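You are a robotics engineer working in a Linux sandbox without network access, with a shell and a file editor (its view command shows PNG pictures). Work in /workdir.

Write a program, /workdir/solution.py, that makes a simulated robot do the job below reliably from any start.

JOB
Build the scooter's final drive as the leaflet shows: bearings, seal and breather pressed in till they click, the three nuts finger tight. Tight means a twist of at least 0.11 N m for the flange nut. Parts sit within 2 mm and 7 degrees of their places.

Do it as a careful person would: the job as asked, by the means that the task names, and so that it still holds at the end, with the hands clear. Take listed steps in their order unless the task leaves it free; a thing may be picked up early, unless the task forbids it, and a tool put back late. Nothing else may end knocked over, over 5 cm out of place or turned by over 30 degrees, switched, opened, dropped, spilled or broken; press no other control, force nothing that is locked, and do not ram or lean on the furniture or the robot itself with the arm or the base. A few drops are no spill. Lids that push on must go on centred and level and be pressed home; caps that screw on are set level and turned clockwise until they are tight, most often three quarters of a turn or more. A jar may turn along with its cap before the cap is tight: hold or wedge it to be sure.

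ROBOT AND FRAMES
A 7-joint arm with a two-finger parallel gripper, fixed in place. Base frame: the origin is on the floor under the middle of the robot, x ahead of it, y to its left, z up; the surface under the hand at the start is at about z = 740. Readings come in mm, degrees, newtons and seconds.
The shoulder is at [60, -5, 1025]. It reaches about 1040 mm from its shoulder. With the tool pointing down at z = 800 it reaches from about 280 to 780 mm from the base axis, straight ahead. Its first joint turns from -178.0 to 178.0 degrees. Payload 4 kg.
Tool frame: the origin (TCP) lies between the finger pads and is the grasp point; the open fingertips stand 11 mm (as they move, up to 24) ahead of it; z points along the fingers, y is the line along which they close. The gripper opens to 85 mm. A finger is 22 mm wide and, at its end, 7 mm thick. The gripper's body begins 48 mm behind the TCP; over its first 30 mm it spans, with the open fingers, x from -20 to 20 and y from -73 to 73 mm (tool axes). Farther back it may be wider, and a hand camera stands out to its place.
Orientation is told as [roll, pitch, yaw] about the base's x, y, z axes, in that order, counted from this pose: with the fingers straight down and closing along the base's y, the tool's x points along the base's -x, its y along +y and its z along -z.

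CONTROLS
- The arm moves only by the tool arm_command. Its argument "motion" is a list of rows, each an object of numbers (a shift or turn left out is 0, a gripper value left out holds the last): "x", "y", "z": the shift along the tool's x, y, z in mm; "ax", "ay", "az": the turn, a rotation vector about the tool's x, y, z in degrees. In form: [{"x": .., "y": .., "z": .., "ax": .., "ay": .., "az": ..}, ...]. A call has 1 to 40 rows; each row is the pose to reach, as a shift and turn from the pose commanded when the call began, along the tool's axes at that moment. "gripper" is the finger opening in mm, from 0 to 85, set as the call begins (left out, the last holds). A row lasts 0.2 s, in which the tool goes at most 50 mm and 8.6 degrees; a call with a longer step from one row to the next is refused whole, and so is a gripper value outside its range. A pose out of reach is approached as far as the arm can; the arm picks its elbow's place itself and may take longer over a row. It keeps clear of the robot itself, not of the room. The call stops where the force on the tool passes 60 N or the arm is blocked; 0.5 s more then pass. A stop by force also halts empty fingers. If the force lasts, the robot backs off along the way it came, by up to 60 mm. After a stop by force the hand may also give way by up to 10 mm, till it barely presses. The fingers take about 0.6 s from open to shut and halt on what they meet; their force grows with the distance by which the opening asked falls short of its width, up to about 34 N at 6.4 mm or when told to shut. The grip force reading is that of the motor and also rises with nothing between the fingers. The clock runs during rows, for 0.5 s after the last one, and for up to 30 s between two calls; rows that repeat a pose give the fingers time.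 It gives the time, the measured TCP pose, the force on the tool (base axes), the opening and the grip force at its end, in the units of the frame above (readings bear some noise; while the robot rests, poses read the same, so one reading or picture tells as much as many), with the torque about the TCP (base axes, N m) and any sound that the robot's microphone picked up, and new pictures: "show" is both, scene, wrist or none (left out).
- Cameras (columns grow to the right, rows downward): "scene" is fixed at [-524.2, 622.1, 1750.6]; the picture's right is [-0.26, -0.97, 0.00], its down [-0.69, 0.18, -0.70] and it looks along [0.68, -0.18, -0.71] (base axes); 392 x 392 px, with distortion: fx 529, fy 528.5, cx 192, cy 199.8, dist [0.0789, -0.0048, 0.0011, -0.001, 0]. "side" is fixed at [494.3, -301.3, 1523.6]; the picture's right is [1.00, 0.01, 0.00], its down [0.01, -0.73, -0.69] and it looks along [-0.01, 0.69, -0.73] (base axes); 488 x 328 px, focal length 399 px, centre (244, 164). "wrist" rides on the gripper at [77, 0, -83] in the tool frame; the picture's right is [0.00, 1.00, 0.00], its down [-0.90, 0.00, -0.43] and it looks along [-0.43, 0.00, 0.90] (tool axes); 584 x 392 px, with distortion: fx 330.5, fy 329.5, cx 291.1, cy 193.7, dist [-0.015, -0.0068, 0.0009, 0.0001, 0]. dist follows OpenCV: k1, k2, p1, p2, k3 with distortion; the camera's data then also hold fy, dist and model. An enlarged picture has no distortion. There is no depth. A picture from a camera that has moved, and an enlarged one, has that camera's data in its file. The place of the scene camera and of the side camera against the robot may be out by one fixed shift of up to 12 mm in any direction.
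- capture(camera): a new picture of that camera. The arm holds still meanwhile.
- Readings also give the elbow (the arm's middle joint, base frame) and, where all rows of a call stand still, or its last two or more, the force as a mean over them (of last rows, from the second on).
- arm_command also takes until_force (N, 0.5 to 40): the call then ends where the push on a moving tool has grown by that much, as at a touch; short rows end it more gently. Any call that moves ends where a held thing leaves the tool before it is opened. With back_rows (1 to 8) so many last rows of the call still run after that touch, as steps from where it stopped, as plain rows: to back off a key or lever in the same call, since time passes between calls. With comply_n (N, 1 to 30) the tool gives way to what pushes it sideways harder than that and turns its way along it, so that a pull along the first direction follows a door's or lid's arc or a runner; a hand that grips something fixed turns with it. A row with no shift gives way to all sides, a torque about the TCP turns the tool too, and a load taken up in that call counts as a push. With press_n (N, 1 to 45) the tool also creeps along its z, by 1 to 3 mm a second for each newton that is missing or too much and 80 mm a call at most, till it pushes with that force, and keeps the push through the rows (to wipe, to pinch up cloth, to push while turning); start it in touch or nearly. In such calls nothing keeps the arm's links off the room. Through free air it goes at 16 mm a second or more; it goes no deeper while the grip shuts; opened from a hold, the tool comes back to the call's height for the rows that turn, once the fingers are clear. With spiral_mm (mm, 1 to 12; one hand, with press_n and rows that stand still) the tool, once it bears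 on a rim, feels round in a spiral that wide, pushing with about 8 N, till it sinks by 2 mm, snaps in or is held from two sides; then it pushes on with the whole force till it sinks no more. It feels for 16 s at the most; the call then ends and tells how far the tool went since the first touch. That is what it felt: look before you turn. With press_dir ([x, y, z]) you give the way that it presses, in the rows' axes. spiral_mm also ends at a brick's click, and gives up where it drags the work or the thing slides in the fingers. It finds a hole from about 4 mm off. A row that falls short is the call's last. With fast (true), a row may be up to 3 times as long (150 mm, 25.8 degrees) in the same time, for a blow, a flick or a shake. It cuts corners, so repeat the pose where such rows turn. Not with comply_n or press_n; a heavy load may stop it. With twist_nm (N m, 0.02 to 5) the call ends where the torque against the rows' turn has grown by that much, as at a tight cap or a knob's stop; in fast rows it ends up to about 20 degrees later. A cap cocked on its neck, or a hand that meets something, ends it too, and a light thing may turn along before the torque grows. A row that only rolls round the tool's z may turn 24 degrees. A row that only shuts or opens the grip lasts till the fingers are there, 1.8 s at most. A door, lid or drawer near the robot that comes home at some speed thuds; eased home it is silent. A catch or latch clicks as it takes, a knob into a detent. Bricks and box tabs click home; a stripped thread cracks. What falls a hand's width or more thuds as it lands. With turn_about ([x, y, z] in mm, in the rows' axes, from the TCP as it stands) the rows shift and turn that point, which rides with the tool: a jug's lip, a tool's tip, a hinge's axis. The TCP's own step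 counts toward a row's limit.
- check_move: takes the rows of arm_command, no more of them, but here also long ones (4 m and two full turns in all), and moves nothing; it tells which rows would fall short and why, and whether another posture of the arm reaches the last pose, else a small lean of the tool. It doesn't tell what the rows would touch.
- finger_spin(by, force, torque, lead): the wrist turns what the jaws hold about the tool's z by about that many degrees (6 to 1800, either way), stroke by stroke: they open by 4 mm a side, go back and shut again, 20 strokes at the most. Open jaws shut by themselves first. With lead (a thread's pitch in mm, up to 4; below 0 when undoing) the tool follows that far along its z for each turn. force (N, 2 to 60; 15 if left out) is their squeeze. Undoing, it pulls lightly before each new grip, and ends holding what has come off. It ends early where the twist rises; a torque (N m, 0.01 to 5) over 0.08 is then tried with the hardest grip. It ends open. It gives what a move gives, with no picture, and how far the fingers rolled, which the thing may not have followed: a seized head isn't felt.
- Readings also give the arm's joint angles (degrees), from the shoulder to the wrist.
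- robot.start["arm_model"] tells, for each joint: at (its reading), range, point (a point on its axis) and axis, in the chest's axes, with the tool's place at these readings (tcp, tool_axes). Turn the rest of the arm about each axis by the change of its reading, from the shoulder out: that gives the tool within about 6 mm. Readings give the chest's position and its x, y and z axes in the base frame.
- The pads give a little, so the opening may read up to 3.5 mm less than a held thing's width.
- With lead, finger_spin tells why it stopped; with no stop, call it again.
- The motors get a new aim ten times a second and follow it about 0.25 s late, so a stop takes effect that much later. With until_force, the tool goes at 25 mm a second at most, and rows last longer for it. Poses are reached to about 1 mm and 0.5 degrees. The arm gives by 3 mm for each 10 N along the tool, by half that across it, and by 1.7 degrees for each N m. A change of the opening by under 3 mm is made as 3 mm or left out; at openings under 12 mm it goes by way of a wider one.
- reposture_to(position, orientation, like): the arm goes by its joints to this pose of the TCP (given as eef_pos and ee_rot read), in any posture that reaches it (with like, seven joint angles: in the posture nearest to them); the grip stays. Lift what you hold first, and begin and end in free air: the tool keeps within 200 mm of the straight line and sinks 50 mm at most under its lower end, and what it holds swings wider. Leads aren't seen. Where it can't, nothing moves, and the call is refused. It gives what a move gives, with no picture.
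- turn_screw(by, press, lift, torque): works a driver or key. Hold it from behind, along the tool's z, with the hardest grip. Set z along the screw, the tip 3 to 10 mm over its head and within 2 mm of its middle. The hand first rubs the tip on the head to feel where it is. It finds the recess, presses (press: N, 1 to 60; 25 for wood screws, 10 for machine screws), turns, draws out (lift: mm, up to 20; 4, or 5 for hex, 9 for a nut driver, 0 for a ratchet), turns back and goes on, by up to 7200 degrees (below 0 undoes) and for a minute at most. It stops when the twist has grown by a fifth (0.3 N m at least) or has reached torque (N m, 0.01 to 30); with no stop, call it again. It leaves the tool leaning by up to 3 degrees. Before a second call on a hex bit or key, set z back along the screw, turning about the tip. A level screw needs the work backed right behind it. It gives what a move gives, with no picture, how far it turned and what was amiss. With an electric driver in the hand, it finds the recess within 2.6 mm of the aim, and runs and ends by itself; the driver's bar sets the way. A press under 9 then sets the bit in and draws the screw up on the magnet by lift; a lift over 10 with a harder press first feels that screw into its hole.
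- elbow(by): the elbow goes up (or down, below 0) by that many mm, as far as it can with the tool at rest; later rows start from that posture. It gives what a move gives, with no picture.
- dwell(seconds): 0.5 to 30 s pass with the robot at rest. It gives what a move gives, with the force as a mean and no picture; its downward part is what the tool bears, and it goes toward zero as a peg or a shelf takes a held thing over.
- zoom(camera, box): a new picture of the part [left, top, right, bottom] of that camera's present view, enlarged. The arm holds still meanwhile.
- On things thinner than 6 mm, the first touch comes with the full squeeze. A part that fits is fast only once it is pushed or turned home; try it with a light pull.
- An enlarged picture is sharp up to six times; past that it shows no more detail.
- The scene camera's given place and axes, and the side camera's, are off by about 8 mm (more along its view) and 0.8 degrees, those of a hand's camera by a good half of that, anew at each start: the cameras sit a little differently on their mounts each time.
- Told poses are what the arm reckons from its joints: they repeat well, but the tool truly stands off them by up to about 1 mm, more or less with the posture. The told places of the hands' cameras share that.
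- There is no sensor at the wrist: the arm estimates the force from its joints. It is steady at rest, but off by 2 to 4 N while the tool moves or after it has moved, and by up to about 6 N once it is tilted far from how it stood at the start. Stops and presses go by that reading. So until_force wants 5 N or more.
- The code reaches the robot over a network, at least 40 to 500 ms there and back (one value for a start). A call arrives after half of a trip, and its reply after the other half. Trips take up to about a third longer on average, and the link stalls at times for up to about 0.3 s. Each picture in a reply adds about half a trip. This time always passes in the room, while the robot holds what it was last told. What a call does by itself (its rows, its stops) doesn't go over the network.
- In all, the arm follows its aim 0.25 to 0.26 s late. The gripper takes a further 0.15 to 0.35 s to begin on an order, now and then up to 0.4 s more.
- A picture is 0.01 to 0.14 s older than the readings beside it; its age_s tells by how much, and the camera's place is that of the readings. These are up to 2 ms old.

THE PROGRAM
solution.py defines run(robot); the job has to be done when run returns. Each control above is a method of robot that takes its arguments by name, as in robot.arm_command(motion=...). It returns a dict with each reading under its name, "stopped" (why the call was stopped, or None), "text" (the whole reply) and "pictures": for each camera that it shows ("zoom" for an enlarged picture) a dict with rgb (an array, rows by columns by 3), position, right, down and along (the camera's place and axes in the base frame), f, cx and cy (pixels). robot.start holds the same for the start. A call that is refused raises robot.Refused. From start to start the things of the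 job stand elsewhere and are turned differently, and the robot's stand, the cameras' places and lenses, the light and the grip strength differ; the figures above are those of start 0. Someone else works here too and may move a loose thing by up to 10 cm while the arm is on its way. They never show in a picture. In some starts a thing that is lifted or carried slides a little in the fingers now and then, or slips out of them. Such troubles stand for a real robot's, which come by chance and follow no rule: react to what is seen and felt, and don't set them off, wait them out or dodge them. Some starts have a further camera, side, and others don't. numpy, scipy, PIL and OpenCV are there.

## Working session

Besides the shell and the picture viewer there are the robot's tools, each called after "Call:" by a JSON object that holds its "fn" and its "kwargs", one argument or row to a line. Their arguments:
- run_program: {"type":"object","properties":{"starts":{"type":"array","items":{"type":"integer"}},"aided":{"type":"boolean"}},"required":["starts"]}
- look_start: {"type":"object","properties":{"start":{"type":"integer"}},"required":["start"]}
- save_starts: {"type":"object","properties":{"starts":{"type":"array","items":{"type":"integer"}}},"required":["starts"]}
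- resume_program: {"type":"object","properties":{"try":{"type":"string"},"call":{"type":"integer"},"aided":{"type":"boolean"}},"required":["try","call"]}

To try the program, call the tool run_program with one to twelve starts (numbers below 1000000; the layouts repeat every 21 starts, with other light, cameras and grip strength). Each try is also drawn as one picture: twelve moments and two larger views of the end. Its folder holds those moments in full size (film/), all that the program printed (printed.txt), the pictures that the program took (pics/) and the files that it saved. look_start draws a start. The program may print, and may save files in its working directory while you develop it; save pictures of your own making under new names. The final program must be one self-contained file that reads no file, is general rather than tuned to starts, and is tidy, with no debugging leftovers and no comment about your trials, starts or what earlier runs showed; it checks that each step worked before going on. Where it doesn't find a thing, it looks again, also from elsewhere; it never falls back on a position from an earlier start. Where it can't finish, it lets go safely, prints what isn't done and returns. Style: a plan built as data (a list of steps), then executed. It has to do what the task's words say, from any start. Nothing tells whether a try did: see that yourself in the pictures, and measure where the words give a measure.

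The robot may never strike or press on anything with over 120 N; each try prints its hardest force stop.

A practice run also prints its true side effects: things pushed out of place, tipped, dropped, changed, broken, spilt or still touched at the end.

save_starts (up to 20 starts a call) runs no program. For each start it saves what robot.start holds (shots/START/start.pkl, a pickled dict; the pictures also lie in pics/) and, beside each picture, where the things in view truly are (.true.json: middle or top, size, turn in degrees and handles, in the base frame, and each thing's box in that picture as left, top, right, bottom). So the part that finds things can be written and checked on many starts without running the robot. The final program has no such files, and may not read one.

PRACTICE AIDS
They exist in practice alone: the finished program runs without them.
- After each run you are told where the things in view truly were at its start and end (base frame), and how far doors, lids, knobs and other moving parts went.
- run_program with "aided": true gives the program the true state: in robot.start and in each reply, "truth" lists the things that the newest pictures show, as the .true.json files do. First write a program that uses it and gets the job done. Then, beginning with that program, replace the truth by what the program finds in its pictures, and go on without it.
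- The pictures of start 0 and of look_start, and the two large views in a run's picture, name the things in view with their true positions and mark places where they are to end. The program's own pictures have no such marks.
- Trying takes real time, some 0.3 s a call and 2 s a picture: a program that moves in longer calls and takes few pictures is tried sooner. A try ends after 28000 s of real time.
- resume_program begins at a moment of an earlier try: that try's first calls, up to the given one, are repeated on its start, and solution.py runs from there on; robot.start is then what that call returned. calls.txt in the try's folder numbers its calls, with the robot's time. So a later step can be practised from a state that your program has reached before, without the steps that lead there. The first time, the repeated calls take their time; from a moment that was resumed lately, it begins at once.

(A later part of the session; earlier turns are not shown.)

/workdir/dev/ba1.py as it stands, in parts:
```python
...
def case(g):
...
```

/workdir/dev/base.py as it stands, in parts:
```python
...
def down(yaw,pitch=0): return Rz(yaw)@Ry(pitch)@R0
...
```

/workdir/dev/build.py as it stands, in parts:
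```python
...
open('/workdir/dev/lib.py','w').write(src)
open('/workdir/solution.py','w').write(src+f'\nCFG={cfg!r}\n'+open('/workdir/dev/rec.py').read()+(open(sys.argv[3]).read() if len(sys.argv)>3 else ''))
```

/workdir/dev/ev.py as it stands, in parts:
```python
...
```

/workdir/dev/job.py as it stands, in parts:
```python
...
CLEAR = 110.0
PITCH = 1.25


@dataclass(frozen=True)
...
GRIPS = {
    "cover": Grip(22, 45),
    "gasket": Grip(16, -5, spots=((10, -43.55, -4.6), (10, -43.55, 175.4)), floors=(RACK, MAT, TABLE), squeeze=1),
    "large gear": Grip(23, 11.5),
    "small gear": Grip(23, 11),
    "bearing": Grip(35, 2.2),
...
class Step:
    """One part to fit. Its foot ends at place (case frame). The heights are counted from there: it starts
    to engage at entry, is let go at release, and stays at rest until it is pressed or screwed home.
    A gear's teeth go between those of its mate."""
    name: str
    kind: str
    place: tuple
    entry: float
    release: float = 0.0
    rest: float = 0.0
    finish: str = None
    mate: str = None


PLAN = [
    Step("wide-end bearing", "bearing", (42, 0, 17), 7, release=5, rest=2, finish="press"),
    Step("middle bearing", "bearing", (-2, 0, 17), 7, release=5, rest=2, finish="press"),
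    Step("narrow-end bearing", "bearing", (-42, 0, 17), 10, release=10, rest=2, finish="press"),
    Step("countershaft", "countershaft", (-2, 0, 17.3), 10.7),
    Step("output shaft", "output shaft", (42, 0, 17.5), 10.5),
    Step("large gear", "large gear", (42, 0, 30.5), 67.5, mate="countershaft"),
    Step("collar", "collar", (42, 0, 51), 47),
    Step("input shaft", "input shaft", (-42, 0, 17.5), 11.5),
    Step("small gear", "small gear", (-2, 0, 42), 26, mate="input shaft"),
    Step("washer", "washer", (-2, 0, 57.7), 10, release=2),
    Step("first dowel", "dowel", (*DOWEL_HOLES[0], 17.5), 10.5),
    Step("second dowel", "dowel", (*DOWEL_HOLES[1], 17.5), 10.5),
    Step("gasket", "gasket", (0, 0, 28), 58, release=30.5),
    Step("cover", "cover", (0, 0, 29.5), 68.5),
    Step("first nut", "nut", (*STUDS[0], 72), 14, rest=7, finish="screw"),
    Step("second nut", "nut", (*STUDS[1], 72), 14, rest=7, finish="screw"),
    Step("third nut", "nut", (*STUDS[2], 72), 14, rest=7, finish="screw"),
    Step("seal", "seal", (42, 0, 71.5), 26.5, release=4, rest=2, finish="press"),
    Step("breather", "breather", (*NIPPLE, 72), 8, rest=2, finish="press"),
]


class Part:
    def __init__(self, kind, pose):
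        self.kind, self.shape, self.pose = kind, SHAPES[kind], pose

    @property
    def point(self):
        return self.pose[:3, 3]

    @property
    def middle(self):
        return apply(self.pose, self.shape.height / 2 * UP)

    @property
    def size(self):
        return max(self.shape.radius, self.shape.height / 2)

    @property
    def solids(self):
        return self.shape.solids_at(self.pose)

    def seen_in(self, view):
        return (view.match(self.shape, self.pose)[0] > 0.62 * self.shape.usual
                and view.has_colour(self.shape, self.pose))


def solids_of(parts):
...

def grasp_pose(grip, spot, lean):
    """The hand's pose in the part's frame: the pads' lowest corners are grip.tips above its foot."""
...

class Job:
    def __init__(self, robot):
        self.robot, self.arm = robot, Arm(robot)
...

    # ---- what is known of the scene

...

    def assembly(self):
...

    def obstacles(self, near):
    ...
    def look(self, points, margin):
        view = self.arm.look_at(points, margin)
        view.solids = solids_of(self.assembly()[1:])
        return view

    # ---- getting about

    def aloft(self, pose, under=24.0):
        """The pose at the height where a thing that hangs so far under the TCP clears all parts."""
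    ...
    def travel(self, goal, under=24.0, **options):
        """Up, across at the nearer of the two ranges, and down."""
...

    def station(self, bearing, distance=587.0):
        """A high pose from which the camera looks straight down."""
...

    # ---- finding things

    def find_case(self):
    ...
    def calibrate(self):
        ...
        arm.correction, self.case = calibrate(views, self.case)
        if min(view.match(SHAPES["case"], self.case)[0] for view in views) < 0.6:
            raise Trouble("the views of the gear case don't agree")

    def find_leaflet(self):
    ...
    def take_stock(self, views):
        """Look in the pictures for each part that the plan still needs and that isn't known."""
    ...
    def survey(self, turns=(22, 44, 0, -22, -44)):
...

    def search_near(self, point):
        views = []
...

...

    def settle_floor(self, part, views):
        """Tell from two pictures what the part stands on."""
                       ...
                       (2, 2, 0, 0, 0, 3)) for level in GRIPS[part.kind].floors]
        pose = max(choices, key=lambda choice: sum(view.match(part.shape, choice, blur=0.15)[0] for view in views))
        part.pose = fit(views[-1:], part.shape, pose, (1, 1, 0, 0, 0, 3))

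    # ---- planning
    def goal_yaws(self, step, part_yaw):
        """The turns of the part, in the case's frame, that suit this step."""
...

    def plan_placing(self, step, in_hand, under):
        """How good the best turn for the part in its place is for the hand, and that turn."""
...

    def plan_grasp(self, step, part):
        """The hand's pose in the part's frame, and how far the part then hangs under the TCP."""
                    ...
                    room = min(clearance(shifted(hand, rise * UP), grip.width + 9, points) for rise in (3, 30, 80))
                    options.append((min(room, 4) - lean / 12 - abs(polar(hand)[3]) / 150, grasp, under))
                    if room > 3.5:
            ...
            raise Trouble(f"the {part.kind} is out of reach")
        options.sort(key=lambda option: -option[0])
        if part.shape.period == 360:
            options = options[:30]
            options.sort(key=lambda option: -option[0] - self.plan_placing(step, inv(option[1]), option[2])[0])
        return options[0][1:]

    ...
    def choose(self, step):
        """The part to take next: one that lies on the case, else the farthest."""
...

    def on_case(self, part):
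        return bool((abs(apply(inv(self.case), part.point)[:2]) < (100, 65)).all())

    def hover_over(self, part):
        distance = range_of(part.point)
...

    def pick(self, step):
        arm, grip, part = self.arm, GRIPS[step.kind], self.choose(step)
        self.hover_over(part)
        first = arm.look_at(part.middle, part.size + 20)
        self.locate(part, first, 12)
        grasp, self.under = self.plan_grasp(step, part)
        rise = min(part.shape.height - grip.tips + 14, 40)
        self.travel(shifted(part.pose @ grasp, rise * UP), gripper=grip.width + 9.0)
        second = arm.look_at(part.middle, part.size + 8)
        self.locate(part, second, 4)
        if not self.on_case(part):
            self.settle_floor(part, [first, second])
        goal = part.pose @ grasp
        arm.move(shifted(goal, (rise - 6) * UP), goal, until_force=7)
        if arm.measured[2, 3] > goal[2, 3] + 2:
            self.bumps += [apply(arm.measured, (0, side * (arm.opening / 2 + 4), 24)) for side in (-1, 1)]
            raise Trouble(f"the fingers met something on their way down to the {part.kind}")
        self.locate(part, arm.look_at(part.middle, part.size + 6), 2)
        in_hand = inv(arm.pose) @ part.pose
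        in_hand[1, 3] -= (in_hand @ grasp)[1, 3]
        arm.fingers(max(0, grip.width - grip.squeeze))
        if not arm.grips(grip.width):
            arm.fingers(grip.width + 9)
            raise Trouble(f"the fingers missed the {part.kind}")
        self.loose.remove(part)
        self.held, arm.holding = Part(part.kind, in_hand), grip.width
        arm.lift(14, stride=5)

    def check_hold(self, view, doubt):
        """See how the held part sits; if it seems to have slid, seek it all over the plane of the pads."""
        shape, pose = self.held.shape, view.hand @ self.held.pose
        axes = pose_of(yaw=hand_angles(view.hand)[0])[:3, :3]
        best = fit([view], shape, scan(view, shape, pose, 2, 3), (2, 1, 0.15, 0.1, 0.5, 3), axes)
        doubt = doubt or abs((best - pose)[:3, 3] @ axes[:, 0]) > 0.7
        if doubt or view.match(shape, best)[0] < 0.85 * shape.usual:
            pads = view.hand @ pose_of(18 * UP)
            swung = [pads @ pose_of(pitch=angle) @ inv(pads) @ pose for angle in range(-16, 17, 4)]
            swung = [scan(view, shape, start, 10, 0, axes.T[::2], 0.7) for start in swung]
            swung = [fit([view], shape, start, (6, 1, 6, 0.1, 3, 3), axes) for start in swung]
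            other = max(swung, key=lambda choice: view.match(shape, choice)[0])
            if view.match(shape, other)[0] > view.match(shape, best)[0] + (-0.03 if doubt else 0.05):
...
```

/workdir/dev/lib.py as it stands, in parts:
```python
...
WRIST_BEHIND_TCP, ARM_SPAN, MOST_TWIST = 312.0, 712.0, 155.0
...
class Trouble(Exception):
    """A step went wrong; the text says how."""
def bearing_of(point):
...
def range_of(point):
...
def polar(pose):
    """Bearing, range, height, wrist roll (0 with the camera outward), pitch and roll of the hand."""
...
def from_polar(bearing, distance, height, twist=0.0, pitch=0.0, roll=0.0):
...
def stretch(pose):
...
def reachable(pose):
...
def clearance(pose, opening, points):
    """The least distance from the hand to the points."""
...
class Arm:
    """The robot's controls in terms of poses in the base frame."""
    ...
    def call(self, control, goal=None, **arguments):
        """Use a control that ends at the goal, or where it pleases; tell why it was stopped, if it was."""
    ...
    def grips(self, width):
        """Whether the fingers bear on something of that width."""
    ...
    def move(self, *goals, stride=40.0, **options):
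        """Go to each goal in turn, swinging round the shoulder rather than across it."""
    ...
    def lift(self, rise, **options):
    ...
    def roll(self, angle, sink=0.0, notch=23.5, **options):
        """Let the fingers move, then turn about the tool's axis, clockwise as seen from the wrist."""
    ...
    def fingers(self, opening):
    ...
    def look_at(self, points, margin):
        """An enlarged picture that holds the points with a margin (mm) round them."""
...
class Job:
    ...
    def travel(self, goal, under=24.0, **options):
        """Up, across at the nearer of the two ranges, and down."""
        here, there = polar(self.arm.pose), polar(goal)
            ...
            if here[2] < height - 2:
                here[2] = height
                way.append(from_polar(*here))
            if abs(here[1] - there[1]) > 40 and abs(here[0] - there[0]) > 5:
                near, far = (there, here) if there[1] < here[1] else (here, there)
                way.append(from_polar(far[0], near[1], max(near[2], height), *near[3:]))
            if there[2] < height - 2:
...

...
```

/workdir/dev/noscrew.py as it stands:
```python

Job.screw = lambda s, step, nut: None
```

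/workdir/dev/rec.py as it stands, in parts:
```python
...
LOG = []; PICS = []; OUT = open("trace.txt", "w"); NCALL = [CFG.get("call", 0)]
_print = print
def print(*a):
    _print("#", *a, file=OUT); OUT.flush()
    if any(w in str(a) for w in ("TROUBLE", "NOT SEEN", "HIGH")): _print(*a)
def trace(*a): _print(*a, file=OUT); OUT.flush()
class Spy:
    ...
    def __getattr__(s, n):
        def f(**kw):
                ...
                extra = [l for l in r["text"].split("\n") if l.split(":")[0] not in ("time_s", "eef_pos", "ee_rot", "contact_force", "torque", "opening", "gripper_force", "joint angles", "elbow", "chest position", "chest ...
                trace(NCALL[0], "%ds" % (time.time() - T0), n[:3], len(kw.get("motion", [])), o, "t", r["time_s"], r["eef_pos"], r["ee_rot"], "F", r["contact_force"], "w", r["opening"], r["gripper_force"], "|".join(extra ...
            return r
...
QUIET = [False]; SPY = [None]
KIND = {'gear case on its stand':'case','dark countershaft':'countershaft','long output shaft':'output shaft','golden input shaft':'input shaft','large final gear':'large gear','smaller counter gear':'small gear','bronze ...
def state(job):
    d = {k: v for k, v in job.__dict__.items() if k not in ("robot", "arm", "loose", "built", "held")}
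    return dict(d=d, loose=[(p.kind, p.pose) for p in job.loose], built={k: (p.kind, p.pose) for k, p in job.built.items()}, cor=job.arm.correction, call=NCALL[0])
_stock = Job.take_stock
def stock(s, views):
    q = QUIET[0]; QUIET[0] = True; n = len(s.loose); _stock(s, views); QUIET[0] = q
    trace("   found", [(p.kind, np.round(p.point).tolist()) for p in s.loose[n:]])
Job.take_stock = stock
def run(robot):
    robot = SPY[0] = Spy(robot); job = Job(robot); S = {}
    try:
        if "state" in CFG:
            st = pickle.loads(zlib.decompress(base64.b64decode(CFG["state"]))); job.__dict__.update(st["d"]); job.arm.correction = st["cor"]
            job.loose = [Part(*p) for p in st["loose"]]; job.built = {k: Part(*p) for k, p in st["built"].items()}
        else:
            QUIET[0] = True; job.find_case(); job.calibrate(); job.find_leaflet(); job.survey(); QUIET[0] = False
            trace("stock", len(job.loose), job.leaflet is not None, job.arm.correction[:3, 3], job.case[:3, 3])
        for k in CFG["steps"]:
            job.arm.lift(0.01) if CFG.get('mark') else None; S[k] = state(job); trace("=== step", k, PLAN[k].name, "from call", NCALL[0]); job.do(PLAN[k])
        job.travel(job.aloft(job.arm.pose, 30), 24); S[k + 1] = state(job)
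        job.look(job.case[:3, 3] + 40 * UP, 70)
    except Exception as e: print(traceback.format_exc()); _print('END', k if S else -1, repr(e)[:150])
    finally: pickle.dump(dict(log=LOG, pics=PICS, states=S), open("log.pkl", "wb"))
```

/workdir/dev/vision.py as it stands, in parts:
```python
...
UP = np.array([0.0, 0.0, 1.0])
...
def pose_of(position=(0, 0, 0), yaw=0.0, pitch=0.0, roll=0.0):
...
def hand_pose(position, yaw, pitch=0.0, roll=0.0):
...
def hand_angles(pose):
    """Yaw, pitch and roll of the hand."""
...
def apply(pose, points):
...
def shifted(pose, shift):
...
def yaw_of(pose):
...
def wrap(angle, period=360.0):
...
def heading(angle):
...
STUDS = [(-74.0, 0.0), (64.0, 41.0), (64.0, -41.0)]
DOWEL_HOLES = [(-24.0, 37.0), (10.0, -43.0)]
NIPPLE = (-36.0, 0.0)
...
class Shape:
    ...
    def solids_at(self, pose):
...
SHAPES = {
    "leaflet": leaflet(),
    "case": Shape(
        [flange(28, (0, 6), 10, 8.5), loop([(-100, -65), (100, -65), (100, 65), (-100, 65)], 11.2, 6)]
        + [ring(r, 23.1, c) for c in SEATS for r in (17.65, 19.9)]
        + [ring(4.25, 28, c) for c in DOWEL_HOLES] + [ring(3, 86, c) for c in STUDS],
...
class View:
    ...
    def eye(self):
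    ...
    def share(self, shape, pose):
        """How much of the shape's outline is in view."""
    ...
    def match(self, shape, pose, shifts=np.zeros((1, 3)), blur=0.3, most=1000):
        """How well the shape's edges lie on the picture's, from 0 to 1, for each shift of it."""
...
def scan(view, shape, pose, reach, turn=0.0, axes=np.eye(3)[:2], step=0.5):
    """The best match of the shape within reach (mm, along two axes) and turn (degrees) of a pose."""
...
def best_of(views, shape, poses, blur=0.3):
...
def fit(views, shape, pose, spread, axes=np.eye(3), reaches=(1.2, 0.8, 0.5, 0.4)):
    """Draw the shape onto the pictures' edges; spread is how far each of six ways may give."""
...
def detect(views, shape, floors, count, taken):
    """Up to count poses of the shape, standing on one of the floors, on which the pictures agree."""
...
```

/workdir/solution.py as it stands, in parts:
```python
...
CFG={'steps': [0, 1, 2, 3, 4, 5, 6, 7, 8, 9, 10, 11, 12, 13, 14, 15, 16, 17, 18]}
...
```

```bash
cd /workdir; cp -r dev dev_bak2; python3 - <<'EOF'
import re
s=open('dev/job.py').read()
def sub(old,new,count=1):
    global s
    assert s.count(old)>=1,old
    s=s.replace(old,new,count)
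def cut(start,end,new):
    global s
    i=s.index(start);j=s.index(end,i) if end else len(s)
    s=s[:i]+new+s[j:]
sub("PITCH = 1.25\n","PITCH = 1.25\nTRIES = 8\n")
cut('''    """One part to fit.''','class Part:','''    """One part to fit. Its foot ends at place (case frame). The heights are counted from there: it starts
    to engage at entry, is let go at release, and stays at rest until the finish brings it home.
    It is lowered with up to push newtons. A gear's teeth go between those of its mate."""
    name: str
    kind: str
    place: tuple
    entry: float
    release: float = 0.0
    rest: float = 0.0
    finish: str = "settle"
    push: float = 10.0
    mate: str = None


PLAN = [
    Step("wide-end bearing", "bearing", (42, 0, 17), 7, release=5, rest=2, finish="press"),
    Step("middle bearing", "bearing", (-2, 0, 17), 7, release=5, rest=2, finish="press"),
    Step("narrow-end bearing", "bearing", (-42, 0, 17), 10, release=10, rest=2, finish="press"),
    Step("countershaft", "countershaft", (-2, 0, 17.3), 10.7),
    Step("output shaft", "output shaft", (42, 0, 17.5), 10.5),
    Step("large gear", "large gear", (42, 0, 30.7), 67.5, mate="countershaft"),
    Step("collar", "collar", (42, 0, 51), 47),
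    Step("input shaft", "input shaft", (-42, 0, 17.7), 11.5),
    Step("small gear", "small gear", (-2, 0, 42.2), 26, mate="input shaft"),
    Step("washer", "washer", (-2, 0, 57.7), 10, release=2),
    Step("first dowel", "dowel", (*DOWEL_HOLES[0], 17.5), 10.5),
    Step("second dowel", "dowel", (*DOWEL_HOLES[1], 17.5), 10.5),
    Step("gasket", "gasket", (0, 0, 28), 58, release=30.5, finish="leave"),
    Step("cover", "cover", (0, 0, 29.5), 68.5),
    Step("first nut", "nut", (*STUDS[0], 72), 14, rest=7, finish="screw"),
    Step("second nut", "nut", (*STUDS[1], 72), 14, rest=7, finish="screw"),
    Step("third nut", "nut", (*STUDS[2], 72), 14, rest=7, finish="screw"),
    Step("seal", "seal", (42, 0, 71.5), 26.5, release=4, rest=2, finish="press"),
    Step("breather", "breather", (*NIPPLE, 72), 8, rest=4, finish="press", push=18),
]


''')
cut('class Job:','    # ---- what is known','''def strain(pose):
    """A penalty for a pose of the hand that twists the wrist or stretches the arm."""
    twist = abs(polar(pose)[3])
    return twist / 150 + max(0, twist - MOST_TWIST) + max(0, stretch(pose) - ARM_SPAN)


class Job:
    """Loose parts are known in the base frame, built ones in the case's, the held one in the hand's."""

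    def __init__(self, robot):
        self.robot, self.arm = robot, Arm(robot)
        self.case = self.leaflet = None
        self.loose, self.built, self.bumps = [], {}, []
        self.held = self.placed = self.taken_from = self.lost_near = None
        self.under, self.offset = 24.0, np.zeros(3)

''')
sub('''        view.solids = solids_of(self.assembly()[1:])
        return view
''','''        view.solids = solids_of(self.assembly()[1:])
        return view

    def on_case(self, part):
        return bool((abs(apply(inv(self.case), part.point)[:2]) < (100, 65)).all())
''')
sub('''    # ---- finding things
''','''    def view_from(self, point, twist, height, margin):
        """A picture of the point from the side on which that twist of the wrist puts the camera."""
        aside = 0.45 * (height + 84 - point[2] + self.floor) - 77
        spot = point + aside * heading(bearing_of(point) + twist)
        for distance in np.arange(range_of(spot), 0, -10):
            pose = from_polar(bearing_of(spot), distance, self.floor + height, twist)
            if reachable(pose):
                self.travel(pose, gripper=85.0)
                return self.look(point, margin)

    def hover_over(self, part):
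        distance = range_of(part.point)
        for lean in range(0, 50, 5):
            pose = from_polar(bearing_of(part.point) - np.degrees(45 / distance), distance - 45 - lean,
                              self.floor + CLEAR + 24, 0, lean)
            if reachable(pose):
                break
        self.travel(pose, gripper=70.0)

    # ---- finding things
''')
sub('''        if min(view.match(SHAPES["case"], self.case)[0] for view in views) < 0.6:
            raise Trouble("the views of the gear case don't agree")
''','''        return min(view.match(SHAPES["case"], self.case)[0] for view in views) > 0.55
''')
cut('    def search_near(','    def settle_floor','''    def get_ready(self):
        """Find the case, calibrate the hand camera on it, and take stock of the bench."""
        for _ in range(3):
            self.case, self.arm.correction = None, np.eye(4)
            self.find_case()
            if self.calibrate():
                self.find_leaflet()
                self.survey()
                return
        raise Trouble("the views of the gear case don't agree")

    def search_near(self, point):
        views = []
        for side in (-1, 1):
            distance = min(range_of(point) - 25, 640)
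            self.travel(from_polar(bearing_of(point) + side * np.degrees(35 / distance), distance,
                                   self.floor + 230, 0, 25.5), gripper=85.0)
            views.append(self.arm.look_at(point, 140))
        self.take_stock(views)

    def seek(self, step):
        """Look for a part that has fallen."""
        point, self.lost_near = self.lost_near * (1, 1, 0) + (self.floor + 15) * UP, None
        self.search_near(point)
        views = [self.view_from(point, twist, 190, 100) for twist in (0, 120, -120)]

    def check_case(self, view):
        """Bring the case's pose up to date; tell whether the picture shows it there."""
        target = self.built.get("cover", Part("case", np.eye(4)))
        pose = self.case @ target.pose
        pose = fit([view], target.shape, scan(view, target.shape, pose, 2), (2, 2, 0, 0, 0, 1))
        if view.match(target.shape, pose)[0] < 0.35:
            return False
        self.case = pose @ inv(target.pose)
        return True

    def find_case_again(self):
        target, bearing = self.built.get("cover", Part("case", np.eye(4))), bearing_of(self.case[:3, 3])
        for turn in (0, 8, -8):
            self.travel(self.station(bearing + turn), self.under)
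            view = self.arm.look_at(self.case[:3, 3], 200)
            for pose in detect([view], target.shape, [self.floor + target.point[2]], 1, ()):
                self.case = pose @ inv(target.pose)
                return

    def locate(self, part, view, reach, floors=()):
        """Bring a loose part's pose up to date from a close picture; a part that has gone is sought."""
        view.solids = solids_of(other for other in self.assembly() + self.loose if other is not part)
        shape, turn = part.shape, 3 if part.shape.period == 360 or reach < 5 else 180
        starts = [shifted(part.pose, (self.floor + level - part.point[2]) * UP) for level in floors]
        part.pose = best_of([view], shape, [fit([view], shape, scan(view, shape, start, reach, turn),
                                                (3, 3, 0, 0, 0, 10)) for start in starts or [part.pose]])
        if not part.seen_in(view):
            self.loose.remove(part)
            self.search_near(part.point)
            raise Trouble(f"the {part.kind} is no longer where it was")

''')
sub('''        pose = max(choices, key=lambda choice: sum(view.match(part.shape, choice, blur=0.15)[0] for view in views))
        part.pose = fit(views[-1:], part.shape, pose, (1, 1, 0, 0, 0, 3))
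''','''        part.pose = fit(views[-1:], part.shape, best_of(views, part.shape, choices, 0.15), (1, 1, 0, 0, 0, 3))
''')
cut('    def plan_placing','    def plan_grasp','''    def best_turn(self, held, frame, yaws, release, under):
        """Of the turns for setting a held part down in the frame, the best for the hand, after its merit."""
        width, points = GRIPS[held.kind].width, self.obstacles(frame[:3, 3])
        options = []
        for yaw in yaws:
            hand = frame @ pose_of(yaw=yaw) @ inv(held.pose)
            room = min(clearance(shifted(hand, (release + rise) * UP), width + spare, points)
                       for rise, spare in ((4, 0), (4, 6), (20, 6)))
            options.append((min(room, 5) - strain(self.aloft(hand, under)), yaw))
        return max(options)

    def plan_placing(self, step, held, under):
        yaws = self.goal_yaws(step, yaw_of(held.pose))
        return self.best_turn(held, self.case @ pose_of(step.place), yaws, step.release, under)

''')
sub("min(room, 4) - lean / 12 - abs(polar(hand)[3]) / 150","min(room, 4) - lean / 12 - strain(hand)")
sub('''            options.sort(key=lambda option: -option[0] - self.plan_placing(step, inv(option[1]), option[2])[0])
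''','''            options.sort(key=lambda option: -option[0]
                         - self.plan_placing(step, Part(part.kind, inv(option[1])), option[2])[0])
''')
cut('    def on_case(self, part):\n        return bool((abs(apply(inv(self.case), part.point)[:2]) < (100, 65)).all())\n\n    def hover_over',None,'''    def pick(self, step):
        arm, grip, part = self.arm, GRIPS[step.kind], self.choose(step)
        on_bench = not self.on_case(part)
        self.hover_over(part)
        first = arm.look_at(part.middle, part.size + 20)
        self.locate(part, first, 12, grip.floors if on_bench else ())
        grasp, self.under = self.plan_grasp(step, part)
        rise = min(part.shape.height - grip.tips + 14, 40)
        self.travel(shifted(part.pose @ grasp, rise * UP), gripper=grip.width + 9.0)
        second = arm.look_at(part.middle, part.size + 8)
        self.locate(part, second, 4)
        if on_bench:
            self.settle_floor(part, [first, second])
        goal = part.pose @ grasp
        arm.move(shifted(goal, (rise - 6) * UP), goal, until_force=7)
        if arm.measured[2, 3] > goal[2, 3] + 2:
            self.bumps += [apply(arm.measured, (0, side * (arm.opening / 2 + 4), 24)) for side in (-1, 1)]
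            raise Trouble(f"the fingers met something on their way down to the {part.kind}")
        self.locate(part, arm.look_at(part.middle, part.size + 6), 2)
        in_hand = inv(arm.pose) @ part.pose
        in_hand[1, 3] -= (in_hand @ grasp)[1, 3]
        arm.fingers(max(0, grip.width - grip.squeeze))
        if not arm.grips(grip.width):
            arm.fingers(grip.width + 9)
            raise Trouble(f"the fingers missed the {part.kind}")
        self.loose.remove(part)
        self.held, arm.holding = Part(part.kind, in_hand), grip.width
        if on_bench:
            self.taken_from = part.pose
        arm.lift(14, stride=5)

    def let_go(self):
        """Open the fingers and raise them clear of the part; tell where it was left."""
        grip, part = GRIPS[self.held.kind], Part(self.held.kind, self.arm.pose @ self.held.pose)
        self.held = None
        self.arm.fingers(grip.width + 6)
        self.arm.lift(min(part.shape.height - grip.tips + 14, 40), stride=10)
        return part

    def put_back(self):
        """Set the held part down where it was taken from."""
        yaw = 0.0
        if abs(polar(self.taken_from @ inv(self.held.pose))[3]) > MOST_TWIST:
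            yaw = self.best_turn(self.held, self.taken_from, range(0, 360, 15), 0, self.under)[1]
        hand = self.taken_from @ pose_of(yaw=yaw) @ inv(self.held.pose)
        self.travel(shifted(hand, 22 * UP), self.under)
        self.arm.move(shifted(hand, 16 * UP), hand, until_force=6)
        self.loose.append(self.let_go())

    def check_hold(self, view, doubt):
        """See how the held part sits: it may have slid along the fingers."""
        shape, pose, axes = self.held.shape, view.hand @ self.held.pose, view.hand[:3, :3]
        slides = np.array([(0, y, z) for y in np.linspace(-1.2, 1.2, 7) for z in np.linspace(-6, 6, 31)])
        scores = view.match(shape, pose, slides @ axes.T, 0.25, 300) * (1 - 0.01 * abs(slides[:, 2]))
        pose = fit([view], shape, shifted(pose, axes @ slides[scores.argmax()]),
                   (3 if doubt else 0.2, 1, 3, 0.1, 0.3, 3), axes)
        self.held.pose = inv(view.hand) @ pose

    def sight_stud(self, step, view):
        """The cover has some play on the studs, so a nut is aimed at the stud itself."""
        shape, expected = SHAPES["stud"], self.case @ pose_of(step.place)
        if view.share(shape, expected) > 0.8:
            pose = fit([view], shape, scan(view, shape, expected, 1.5), (1, 1, 0, 0, 0, 0))
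            if view.match(shape, pose)[0] > 0.45:
                self.offset = (inv(expected) @ pose)[:3, 3]

    def aim(self, step, doubt=False):
        """Look at the held part and its place together."""
        part = Part(step.kind, self.arm.pose @ self.held.pose)
        view = self.look([part.middle, apply(self.case, step.place)], max(45, part.size))
        solids, view.solids = view.solids, view.solids[:0]
        self.check_hold(view, doubt)
        view.solids = np.vstack([solids, part.shape.solids_at(view.hand @ self.held.pose)])
        if not self.check_case(view):
            self.find_case_again()
            raise Trouble("the gear case is no longer where it was")
        if step.kind == "nut":
            self.sight_stud(step, view)

    def place_of(self, step, yaw=0.0, height=0.0):
        """The pose of a part that stands so high over its place."""
        return self.case @ pose_of(step.place + self.offset + height * UP, yaw)

    def hand_at(self, step, yaw, height):
        return self.place_of(step, yaw, height) @ inv(self.held.pose)

    def height_of(self, step, pose):
        return (inv(self.place_of(step)) @ pose)[2, 3]

    def lower(self, step, yaw, start):
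        """Go down to the release height or to a touch; tell how high over its place the part then is."""
        self.arm.move(self.hand_at(step, yaw, start), self.hand_at(step, yaw, step.release or -3),
                      until_force=step.push)
        return self.height_of(step, self.arm.measured @ self.held.pose)

    def mesh(self, step, yaw, height):
        """Turn a gear that has come to rest on its mate's teeth till it goes between them."""
        for turn in np.array([1, -2, 3]) * self.held.shape.period / 4:
            if height > 2.5:
                yaw += turn
                height = self.lower(step, yaw, height + 1.5)
        return yaw, height

    def place(self, step):
        """Bring the held part to its place and let it go there."""
        arm, enough = self.arm, max(step.entry - 5, max(step.release, step.rest) + 2.5)
        yaw = self.plan_placing(step, self.held, self.under)[1]
        headroom = 15 if step.kind == "nut" else 0
        self.travel(self.aloft(self.hand_at(step, yaw, 0), self.under + headroom), self.under)
        self.aim(step)
        for attempt in range(4):
            arm.move(self.hand_at(step, yaw, step.entry + 5), stride=20)
            self.aim(step, doubt=attempt > 0)
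            height = self.lower(step, yaw, step.entry + 2)
            if step.mate and height < enough:
                yaw, height = self.mesh(step, yaw, height)
            if height < enough:
                arm.move(self.hand_at(step, yaw, height + 0.3))
                self.placed = self.let_go()
                return
            arm.lift(5, stride=10)
        self.put_back()
        raise Trouble(f"the {step.kind} doesn't go in")

    # ---- checking and finishing

    def measure(self, step, views, highest):
        """The pose, at or straight over its place, in which the pictures show the placed part best."""
        shape = self.placed.shape
        home = self.place_of(step, yaw_of(inv(self.case) @ self.placed.pose))
        shifts = np.outer(np.arange(-1.6, highest, 0.4), UP)
        turns = np.arange(12) * shape.period / 12 if 0 < shape.period < 360 else [0]
        scores = np.array([sum(view.match(shape, home @ pose_of(yaw=turn), shifts, 0.4) for view in views)
                           for turn in turns])
        turn, shift = np.unravel_index(scores.argmax(), scores.shape)
        return fit(views, shape, shifted(home @ pose_of(yaw=turns[turn]), shifts[shift]), (0.7, 0.7, 5, 1, 1, 5))

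    def gauge(self, step):
        """Look at the placed part, if in doubt from two sides; tell how far it stands above its final height."""
        part, shape, views = self.placed, self.placed.shape, []
        top, margin = part.point + shape.height * UP, max(40, shape.radius + 12)
        for highest, least in ((step.rest + 4, 0.72), (step.entry + 3, 0.5)):
            twist = polar(self.arm.pose)[3]
            view = (self.view_from(top, twist - np.copysign(80, twist), CLEAR + 34, margin) if views
                    else self.look(top, margin))
            solids, view.solids = view.solids, np.vstack([view.solids, part.solids])
            self.check_case(view)
            view.solids = solids_of(self.assembly()) if step.kind == "dowel" else solids
            views.append(view)
            pose = self.measure(step, views, highest)
            height = self.height_of(step, pose)
            seen = np.mean([view.match(shape, pose, blur=0.4)[0] for view in views]) > least * shape.usual
            if seen and (height < step.rest + 1.7 or len(views) > 1):
                part.pose = self.place_of(step, yaw_of(inv(self.case) @ pose), height)
                return height
        self.placed, self.lost_near = None, part.point
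        raise Trouble(f"the {step.kind} isn't in its place")

    def push_down(self, force=None):
        """Touch the placed part with the fingertips, either side of its bore, and push with the force."""
        arm, part = self.arm, self.placed
        opening = 18.0 if part.shape.solids[:, 2].min() > 7 else 0.0
        spot, yaw = part.point + (part.shape.height + 24) * UP, hand_angles(arm.pose)[0]
        points = self.obstacles(spot)
        top = max((hand_pose(spot, yaw + turn) for turn in sorted(range(-90, 91, 15), key=abs)),
                  key=lambda pose: min(clearance(pose, opening, points), 1.5) - 0.1 * strain(pose))
        self.travel(shifted(top, 10 * UP), gripper=opening)
        arm.move(shifted(top, -(part.over + 4) * UP), until_force=8)
        if force:
            arm.press(force)
        arm.move(shifted(top, 12 * UP), stride=20)
        arm.fingers(40)

    def take_up_again(self, step):
        self.loose.append(self.placed)
        self.placed = None
        raise Trouble(f"the {step.kind} doesn't go down")

    def leave(self, step, height):
        """Nothing is to be done to a part that lies in its place."""
        if height > 3:
            self.take_up_again(step)

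    def settle(self, step, height):
        """Nudge down a part that has hung up."""
        if height > 1.7:
            self.push_down(height)
            self.leave(step, self.gauge(step))

    def press(self, step, height):
        """Push the part down till it clicks."""
        for force in (30, 40, 45):
            if not self.arm.clicked or height > 1.2:
                self.push_down(height, force)
                height = self.gauge(step)
        if height > (1.2 if self.arm.clicked else 0.5):
            self.take_up_again(step)

    def take_hold_of_nut(self):
        """Put the open fingers round two flats, with the wrist wound back."""
        arm, grip = self.arm, GRIPS["nut"]
        holds = [self.placed.pose @ grasp_pose(grip, spot, 0) for spot in grip.spots]
        hold = max(holds, key=lambda pose: wrap(polar(pose)[3] + 180 - MOST_TWIST))
        arm.move(shifted(hold, 22 * UP), gripper=23.0)
        arm.move(shifted(hold, 14 * UP), hold, until_force=7)
        if arm.measured[2, 3] > hold[2, 3] + 4:
            raise Trouble("the fingers met something on their way down to the nut")

    def run_down(self, angle):
        """Turn the nut by so many degrees, in long strokes with a light grip."""
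        arm = self.arm
        while angle > 60:
            if polar(arm.pose)[3] < 0:
                arm.roll(-300, gripper=23.0)
            turn = min(angle, polar(arm.pose)[3] + MOST_TWIST)
            arm.roll(turn, PITCH * turn / 360, gripper=11.0)
            angle -= turn
        arm.fingers(23)

    def tighten(self):
        """Turn the nut till its twist stops the fingers, and once more to be sure; tell whether it did."""
        stops = 0
        for _ in range(10):
            stopped = self.arm.call("finger_spin", by=200, force=15, torque=0.2, lead=PITCH) or ""
            stops = stops + 1 if "twist" in stopped else 0
            if stops == 2:
                return True
        return False

    def screw(self, step, height):
        """Run the nut down its stud and tighten it by feel."""
        for _ in range(3):
            if height > 1.9:
                self.take_hold_of_nut()
                self.run_down((min(height, step.rest) - 0.8) / PITCH * 360)
                self.arm.lift(22)
                height = self.gauge(step)
        self.take_hold_of_nut()
        tight = self.tighten()
        self.arm.lift(22)
        if self.gauge(step) > 1.2 or not tight:
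            raise Trouble("the nut doesn't come tight on the cover")

    # ---- the steps

    def get_clear(self):
        """Rise after a mishap, and note where a part has fallen."""
        if self.held and not self.arm.holding:
            self.held, self.lost_near = None, self.arm.pose[:3, 3]
        self.travel(self.aloft(self.arm.pose, self.under), self.under)

    def do(self, step):
        """Fit one part and see that it sits. After a mishap the step is taken up from where it stands."""
        self.offset, self.arm.clicked, mishap = np.zeros(3), False, None
        for _ in range(TRIES):
            try:
                if mishap:
                    self.get_clear()
                if self.lost_near is not None:
                    self.seek(step)
                if not (self.held or self.placed):
                    self.pick(step)
                if self.held:
                    self.place(step)
                getattr(self, step.finish)(step, self.gauge(step))
            except Trouble as trouble:
                mishap = trouble
            else:
                yaw = yaw_of(inv(self.case) @ self.placed.pose)
                self.built[step.name], self.placed = Part(step.kind, pose_of(step.place, yaw)), None
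                return
        raise mishap

    def withdraw(self):
        """Set down what is still held and raise the hand clear."""
        try:
            if self.arm.holding:
                self.put_back()
            self.travel(self.aloft(self.arm.pose, 40))
        except Trouble as trouble:
            print(f"The hand could not withdraw: {trouble}.")


def run(robot):
    job = Job(robot)
    try:
        job.get_ready()
        for step in PLAN:
            job.do(step)
    except Trouble as trouble:
        left = ", ".join(step.name for step in PLAN if step.name not in job.built)
        print(f"Stopped because {trouble}. Not done: {left}.")
    job.withdraw()
''')
sub("def push_down(self, force=None):","def push_down(self, height, force=None):")
sub("-(part.over + 4) * UP","-(height + 4) * UP")
open('dev/job.py','w').write(s)
EOF
grep -n "hover_over\|def on_case" dev/job.py
```

```text
165:    def on_case(self, part):
205:    def hover_over(self, part):
401:        self.hover_over(part)
```

```bash
cd /workdir; python3 - <<'EOF'
s=open('dev/job.py').read()
def sub(old,new,count=1):
    global s
    assert s.count(old)>=1,old
    s=s.replace(old,new,count)
sub('''        arm.move(shifted(top, -(height + 4) * UP), until_force=8)
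        if force:
            arm.press(force)
        arm.move(shifted(top, 12 * UP), stride=20)
        arm.fingers(40)
''','''        arm.move(shifted(top, -(max(height, 0) + 5) * UP), until_force=9)
        if force:
            arm.press(force)
        arm.move(shifted(top, 13 * UP), gripper=GRIPS[part.kind].width + 8.0)
''')
sub('''            views.append(view)
            pose = self.measure''','''            views = [earlier for earlier in views if earlier.share(shape, part.pose) > 0.25] + [view]
            pose = self.measure''')
sub('''            if seen and (height < step.rest + 1.7 or len(views) > 1):''','''            if seen and height < highest - 2.3:''')
sub("(step.entry + 3, 0.5)","(step.entry + 5, 0.5)")
sub("view.match(target.shape, pose)[0] < 0.35","view.match(target.shape, pose)[0] < 0.28")
sub('''            self.held, self.lost_near = None, self.arm.pose[:3, 3]
''','''            self.held, self.lost_near = None, self.arm.pose[:3, 3]
        if not self.held and self.arm.reply["gripper_force"] > 2:
            self.arm.fingers(min(self.arm.opening + 8, 85))
''')
sub('''            self.travel(self.aloft(self.arm.pose, 40))
''','''            if self.case is not None:
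                self.get_clear()
                self.travel(self.station(bearing_of(self.case[:3, 3])))
''')
sub('''        self.arm.lift(22)
        if self.gauge(step) > 1.2 or not tight:''','''        self.arm.lift(22)
        self.arm.call("elbow", by=300)
        if self.gauge(step) > 1.2 or not tight:''')
open('dev/job.py','w').write(s)
r=open('dev/rec.py').read()
i=r.index('def state(job)')
r=r[:i]+'''def state(job):
    d = {k: v for k, v in job.__dict__.items() if k not in ("robot", "arm", "loose", "built", "held", "placed")}
    return dict(d=d, loose=[(p.kind, p.pose) for p in job.loose], built={k: (p.kind, p.pose) for k, p in job.built.items()}, cor=job.arm.correction, call=NCALL[0])
def hook(cls, name, quiet=False, tell=None):
    old = getattr(cls, name)
    def new(s, *a, **k):
        q = QUIET[0]; QUIET[0] = q or quiet; t = time.process_time()
        try: out = old(s, *a, **k)
        finally: QUIET[0] = q
        if tell: trace("#", name, tell(s, a, out), "cpu %.0f" % (time.process_time() - t) if quiet else "")
        return out
    setattr(cls, name, new)
hook(Job, "take_stock", True, lambda s, a, o: [(p.kind, np.round(p.point).tolist()) for p in s.loose if p.kind == NOW[0].kind])
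hook(Job, "lower", tell=lambda s, a, o: round(o, 1))
hook(Job, "gauge", tell=lambda s, a, o: (round(o, 1), s.arm.clicked))
hook(Job, "sight_stud", tell=lambda s, a, o: s.offset)
hook(Job, "seek", tell=lambda s, a, o: len(PICS))
NOW = [PLAN[0]]; S = {}; FULL = list(PLAN)
def tinit(s, text):
    Exception.__init__(s, text); trace("# TROUBLE", text); _print(FULL.index(NOW[0]), text[:60])
Trouble.__init__ = tinit
_ready, _do, _run = Job.get_ready, Job.do, run
def ready(job):
    if "state" in CFG:
        st = pickle.loads(zlib.decompress(base64.b64decode(CFG["state"]))); job.__dict__.update(st["d"]); job.arm.correction = st["cor"]
        job.loose = [Part(*p) for p in st["loose"]]; job.built = {k: Part(*p) for k, p in st["built"].items()}
    else:
        QUIET[0] = True; _ready(job); QUIET[0] = False
        trace("stock", len(job.loose), job.leaflet is not None, job.arm.correction[:3, 3], job.case[:3, 3])
def do(job, step):
    k = FULL.index(step)
    if k in CFG["steps"]:
        NOW[0] = step; S[k] = state(job); trace("=== step", k, step.name, "from call", NCALL[0]); _do(job, step); S[k + 1] = state(job)
Job.get_ready, Job.do = ready, do
def run(robot):
    robot = SPY[0] = Spy(robot)
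    try: _run(robot)
    except Exception as e: trace(traceback.format_exc()); _print("CRASH", repr(e)[:150])
    finally: pickle.dump(dict(log=LOG, pics=PICS, states=S), open("log.pkl", "wb"))
'''
i=r.index('_print = print');j=r.index('def trace')
r=r[:i]+'_print = print\n'+r[j:]
r=r.replace('''"w", r["opening"], r["gripper_force"],''','''"w", r["opening"], r["gripper_force"], "e", int(r["elbow"][2]), r["torque"][2] if n[:3] == "fin" else "",''')
open('dev/rec.py','w').write(r)
open('dev/noscrew.py','w').write("\nJob.screw = lambda s, step, height: None\n")
open('dev/x2.py','w').write('''
def _t(s, step, height):
    s.arm.roll(-100); s.arm.call("elbow", by=300); s.arm.call("elbow", by=300); s.arm.roll(100)
    s.push_down(height); s.gauge(step); s.placed.shape.usual *= 1.6
    try: s.gauge(step)
    finally: s.placed.shape.usual /= 1.6
Job.settle = _t
_press = Job.press
def _p(s, step, height):
    if not CFG.get("again"):
        CFG["again"] = 1; s.take_up_again(step)
    _press(s, step, height)
Job.press = _p
_place = Job.place
def _pl(s, step):
    if CFG.get("again") == 1:
        CFG["again"] = 2; s.put_back(); raise Trouble("test")
    _place(s, step)
Job.place = _pl
''')
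EOF
python3 dev/build.py "[1,3]" - dev/x2.py; python3 -m pyflakes dev/lib.py 2>&1 | head; python3 -c "import ast;ast.parse(open('solution.py').read())"
```

```text
python3.13: No module named pyflakes
```

Call:
{"fn": "run_program", "kwargs": {
  "starts": [25,7]
}}

```text
start 25: the program ran to its end; ended at 188 s after 112 calls; force stops 0; side effects: none; picture: runs/018_start25/film.png
truly, at the start (base frame, mm): gear case on its stand middle [498.0, 339.0, 783.0], turned -45.0 degrees; dark countershaft middle [605.0, 159.0, 770.0], turned -45.0 degrees; long output shaft middle [654.0, 110.0, 785.0], turned -45.0 degrees; golden input shaft middle [780.0, 95.0, 769.0], turned 9.0 degrees; large final gear middle [542.0, 78.0, 754.0], turned -45.0 degrees; smaller counter gear middle [590.0, -10.0, 752.0], turned 69.0 degrees; bronze collar middle [811.0, 142.0, 744.0], turned 66.0 degrees; countershaft washer middle [753.0, 11.0, 752.0], turned -45.0 degrees; case dowel middle [705.0, -37.0, 755.0], turned -45.0 degrees; case dowel middle [663.0, -80.0, 755.0], turned -45.0 degrees; green case gasket middle [169.0, 420.0, 752.0], turned -45.0 degrees; gear case cover middle [273.0, 524.0, 774.0], turned -45.0 degrees; ball bearing middle [809.0, 240.0, 745.0], turned -91.0 degrees; ball bearing middle [663.0, 22.0, 749.0], turned 129.0 degrees; ball bearing middle [723.0, 151.0, 749.0], turned 116.0 degrees; flange nut middle [204.0, 647.0, 750.0], turned -45.0 degrees
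truly, at the end (base frame, mm): gear case on its stand middle [498.0, 339.0, 783.0], turned -45.0 degrees; dark countershaft middle [497.0, 340.0, 783.0], turned -15.0 degrees; long output shaft middle [654.0, 110.0, 785.0], turned -45.0 degrees; golden input shaft middle [780.0, 95.0, 769.0], turned 9.0 degrees; large final gear middle [542.0, 78.0, 754.0], turned -45.0 degrees; smaller counter gear middle [590.0, -10.0, 752.0], turned 69.0 degrees; bronze collar middle [811.0, 142.0, 744.0], turned 66.0 degrees; countershaft washer middle [753.0, 11.0, 752.0], turned -45.0 degrees; case dowel middle [705.0, -37.0, 755.0], turned -45.0 degrees; green case gasket middle [169.0, 420.0, 752.0], turned -45.0 degrees; gear case cover middle [273.0, 524.0, 774.0], turned -45.0 degrees; ball bearing middle [497.0, 340.0, 763.0], turned -82.0 degrees; ball bearing middle [663.0, 22.0, 749.0], turned 129.0 degrees; ball bearing middle [723.0, 151.0, 749.0], turned 116.0 degrees; flange nut middle [204.0, 647.0, 750.0], turned -45.0 degrees; flange nut middle [165.0, 609.0, 750.0], turned -45.0 degrees
1 the bearing doesn't go down
1 test

start 7: the program ran to its end; ended at 211 s after 112 calls; force stops 0; side effects: none; picture: runs/018_start7/film.png
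truly, at the start (base frame, mm): gear case on its stand middle [623.0, -35.0, 783.0], turned 104.0 degrees; dark countershaft middle [590.0, -215.0, 770.0], turned -90.0 degrees; long output shaft middle [590.0, -285.0, 785.0], turned -90.0 degrees; golden input shaft middle [590.0, -355.0, 770.0], turned -90.0 degrees; large final gear middle [488.0, -228.0, 754.0], turned -90.0 degrees; smaller counter gear middle [488.0, -332.0, 752.0], turned -90.0 degrees; bronze collar middle [728.0, -199.0, 744.0], turned -73.0 degrees; countershaft washer middle [590.0, -425.0, 752.0], turned -90.0 degrees; case dowel middle [522.0, -425.0, 755.0], turned -90.0 degrees; case dowel middle [462.0, -425.0, 755.0], turned -90.0 degrees; green case gasket middle [462.0, 275.0, 752.0], turned -90.0 degrees; gear case cover middle [609.0, 275.0, 774.0], turned -90.0 degrees; ball bearing middle [724.0, -368.0, 745.0], turned -70.0 degrees; ball bearing middle [658.0, -285.0, 749.0], turned -90.0 degrees; ball bearing middle [643.0, -377.0, 749.0], turned -47.0 degrees; flange nut middle [647.0, 410.0, 750.0], turned -90.0 degrees
truly, at the end (base frame, mm): gear case on its stand middle [623.0, -35.0, 783.0], turned 104.0 degrees; dark countershaft middle [624.0, -37.0, 783.0], turned -77.0 degrees; long output shaft middle [590.0, -285.0, 785.0], turned -90.0 degrees; golden input shaft middle [589.0, -355.0, 770.0], turned -90.0 degrees; large final gear middle [488.0, -228.0, 754.0], turned -90.0 degrees; smaller counter gear middle [488.0, -332.0, 752.0], turned -90.0 degrees; bronze collar middle [728.0, -199.0, 744.0], turned -73.0 degrees; countershaft washer middle [589.0, -425.0, 752.0], turned -90.0 degrees; case dowel middle [521.0, -425.0, 755.0], turned -90.0 degrees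; case dowel middle [461.0, -425.0, 755.0], turned -90.0 degrees; green case gasket middle [462.0, 275.0, 752.0], turned -90.0 degrees; gear case cover middle [609.0, 275.0, 774.0], turned -90.0 degrees; ball bearing middle [624.0, -37.0, 763.0], turned -56.0 degrees; ball bearing middle [658.0, -285.0, 749.0], turned -90.0 degrees; ball bearing middle [642.0, -377.0, 749.0], turned -48.0 degrees; flange nut middle [647.0, 410.0, 750.0], turned -90.0 degrees
1 the bearing doesn't go down
1 test
```

```bash
cd /workdir; grep -v "zoom pic\|fit " runs/018_start25/trace.txt | sed -n '16,200p' | grep -n "#\|elb\|pre" | cut -c1-230; python3 dev/ev.py runs/018_start25 "elb" 1 14 | cut -c1-170
```

```text
10:# lower 4.3 
14:# gauge (np.float64(1.1), False) 
15:# TROUBLE the bearing doesn't go down
26:# TROUBLE test
36:# lower 5.0 
40:# gauge (np.float64(0.7), False) 
43:81 206s arm 8 {'press_n': 30.0} t 148.3 [497.4, 339.1, 792.0] [-0.2, 0.1, -134.7] F [-10.1, -7.2, 29.8] w 18.5 2.0 e 1303  heard: snap
46:# gauge (np.float64(-0.1), True) 
56:# lower -0.4 
60:# gauge (np.float64(-0.0), False) 
62:103 243s elb 0 {'by': 300} t 176.6 [496.6, 339.9, 850.5] [0.1, 0.2, -37.2] F [0.4, -1.3, -1.5] w 20.3 0.0 e 1328  out of reach, approached as far as the arm can: row 1
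63:104 244s elb 0 {'by': 300} t 177.5 [496.5, 339.8, 850.2] [0.1, 0.2, -37.2] F [0.5, -1.3, -1.5] w 20.3 0.0 e 1328  out of reach, approached as far as the arm can: row 1
68:# gauge (np.float64(-0.0), False) 
69:# gauge (np.float64(-0.0), False) 
...
102 arm 6 {} [496.9, 339.7, 850.0] [0.2, 0.1, -37.1] F [-2.2, 1.2, -1.0] w 20.3 0.0 e 1202 
103 elb 0 {'by': 300} [496.6, 339.9, 850.5] [0.1, 0.2, -37.2] F [0.4, -1.3, -1.5] w 20.3 0.0 e 1328 out of reach, approached as far as the arm can: row 1
104 elb 0 {'by': 300} [496.5, 339.8, 850.2] [0.1, 0.2, -37.2] F [0.5, -1.3, -1.5] w 20.3 0.0 e 1328 out of reach, approached as far as the arm can: row 1
105 arm 6 {} [496.5, 338.9, 850.1] [0.0, 0.2, -136.8] F [-0.8, 1.1, -0.1] w 20.3 0.1 e 1259 
106 arm 2 {g: 0.0} [497.0, 340.9, 842.7] [0.3, -0.2, -137.2] F [-1.5, 1.4, 1.0] w 0.0 29.7 e 1252 
107 arm 2 {uf: 9} [497.0, 340.6, 831.8] [0.2, -0.1, -137.2] F [-1.6, -1.1, 7.7] w 0.0 26.5 e 1249 
108 arm 2 {g: 22.7} [497.1, 339.6, 845.6] [0.2, -0.1, -137.2] F [1.5, 0.3, -0.1] w 22.9 0.0 e 1256 
 fit case [39] [498.4 338.8 740.8] d [-0.0 -0.1 0. ] yaw -45.5 tilt 0.0 q 0.8
 fit countershaft [39] [497.0 340.5 758.1 ] d [-0. 0.2 0.3] yaw 45.5 tilt 0.1 q 0.7
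# gauge (np.float64(-0.0), False) 
 fit case [40] [498.4 338.8 740.8] d [0.0 0. 0. ] yaw -45.5 tilt 0.0 q 0.8
 fit countershaft [40] [497.0 340.5 758.0] d [-0.0 0.2 0.3] yaw 45.4 tilt 0.1 q 0.7
# gauge (np.float64(-0.0), False) 
111 arm 3 {} [496.8, 340.1, 904.5] [0.2, -0.1, -137.2] F [-0.7, 0.7, -2.4] w 22.9 0.2 e 1280 
112 arm 7 {} [523.0, 358.8, 1112.5] [-0.2, 25.8, -142.3] F [-0.3, -1.5, -0.9] w 22.9 0.1 e 1377 
```

```bash
cd /workdir; python3 - <<'EOF'
s=open('dev/job.py').read()
def sub(old,new,count=1):
    global s
    assert s.count(old)>=1,old
    s=s.replace(old,new,count)
sub('''        """Up, across at the nearer of the two ranges, and down."""''','''        """Up, across at the nearer of the two ranges, and down. The fingers move only once they are up."""''')
sub('''                here[2] = height
                way.append(from_polar(*here))
''','''                here[2] = height
                way.append(from_polar(*here))
                if options:
                    self.arm.move(way.pop())
''')
sub('''                self.travel(pose, gripper=85.0)
                return self.look(point, margin)''','''                self.travel(pose)
                return self.look(point, margin)''')
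sub("        self.travel(pose, gripper=70.0)\n","        self.travel(pose)\n")
open('dev/job.py','w').write(s)
EOF
python3 dev/build.py "range(0,19)"; cat > dev/lint.py <<'EOF'
"""names that are used but never defined, and methods that are never used"""
import ast,sys,builtins,re
src=open(sys.argv[1]).read();t=ast.parse(src)
stored={n.id for n in ast.walk(t) if isinstance(n,ast.Name) and not isinstance(n.ctx,ast.Load)}|{n.name for n in ast.walk(t) if isinstance(n,(ast.FunctionDef,ast.ClassDef))}|{n.arg for n in ast.walk(t) if isinstance(n,ast.arg)}|{(a.asname or a.name) for n in ast.walk(t) if isinstance(n,(ast.Import,ast.ImportFrom)) for a in n.names}|{n.name for n in ast.walk(t) if isinstance(n,ast.ExceptHandler)}
print('undefined',{n.id for n in ast.walk(t) if isinstance(n,ast.Name)}-stored-set(dir(builtins)))
print('unused',[n for n in stored if n and len(re.findall(r'\b'+n+r'\b',src))<2])
for c in [n for n in t.body if isinstance(n,ast.ClassDef)]:
    have={n.name for n in c.body if isinstance(n,ast.FunctionDef)}|{n.attr for n in ast.walk(c) if isinstance(n,ast.Attribute) and isinstance(n.ctx,ast.Store)}|{n.target.id for n in c.body if isinstance(n,ast.AnnAssign)}
    bad={n.attr for n in ast.walk(c) if isinstance(n,ast.Attribute) and isinstance(n.value,ast.Name) and n.value.id=='self'}-have
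    if bad:print(c.name,bad)
print('long lines',[i+1 for i,l in enumerate(src.split('\n')) if len(l)>120],'lines',src.count('\n'))
EOF
python3 dev/lint.py dev/lib.py
```

```text
undefined set()
unused ['run', 'tilt_of']
long lines [] lines 1436
```

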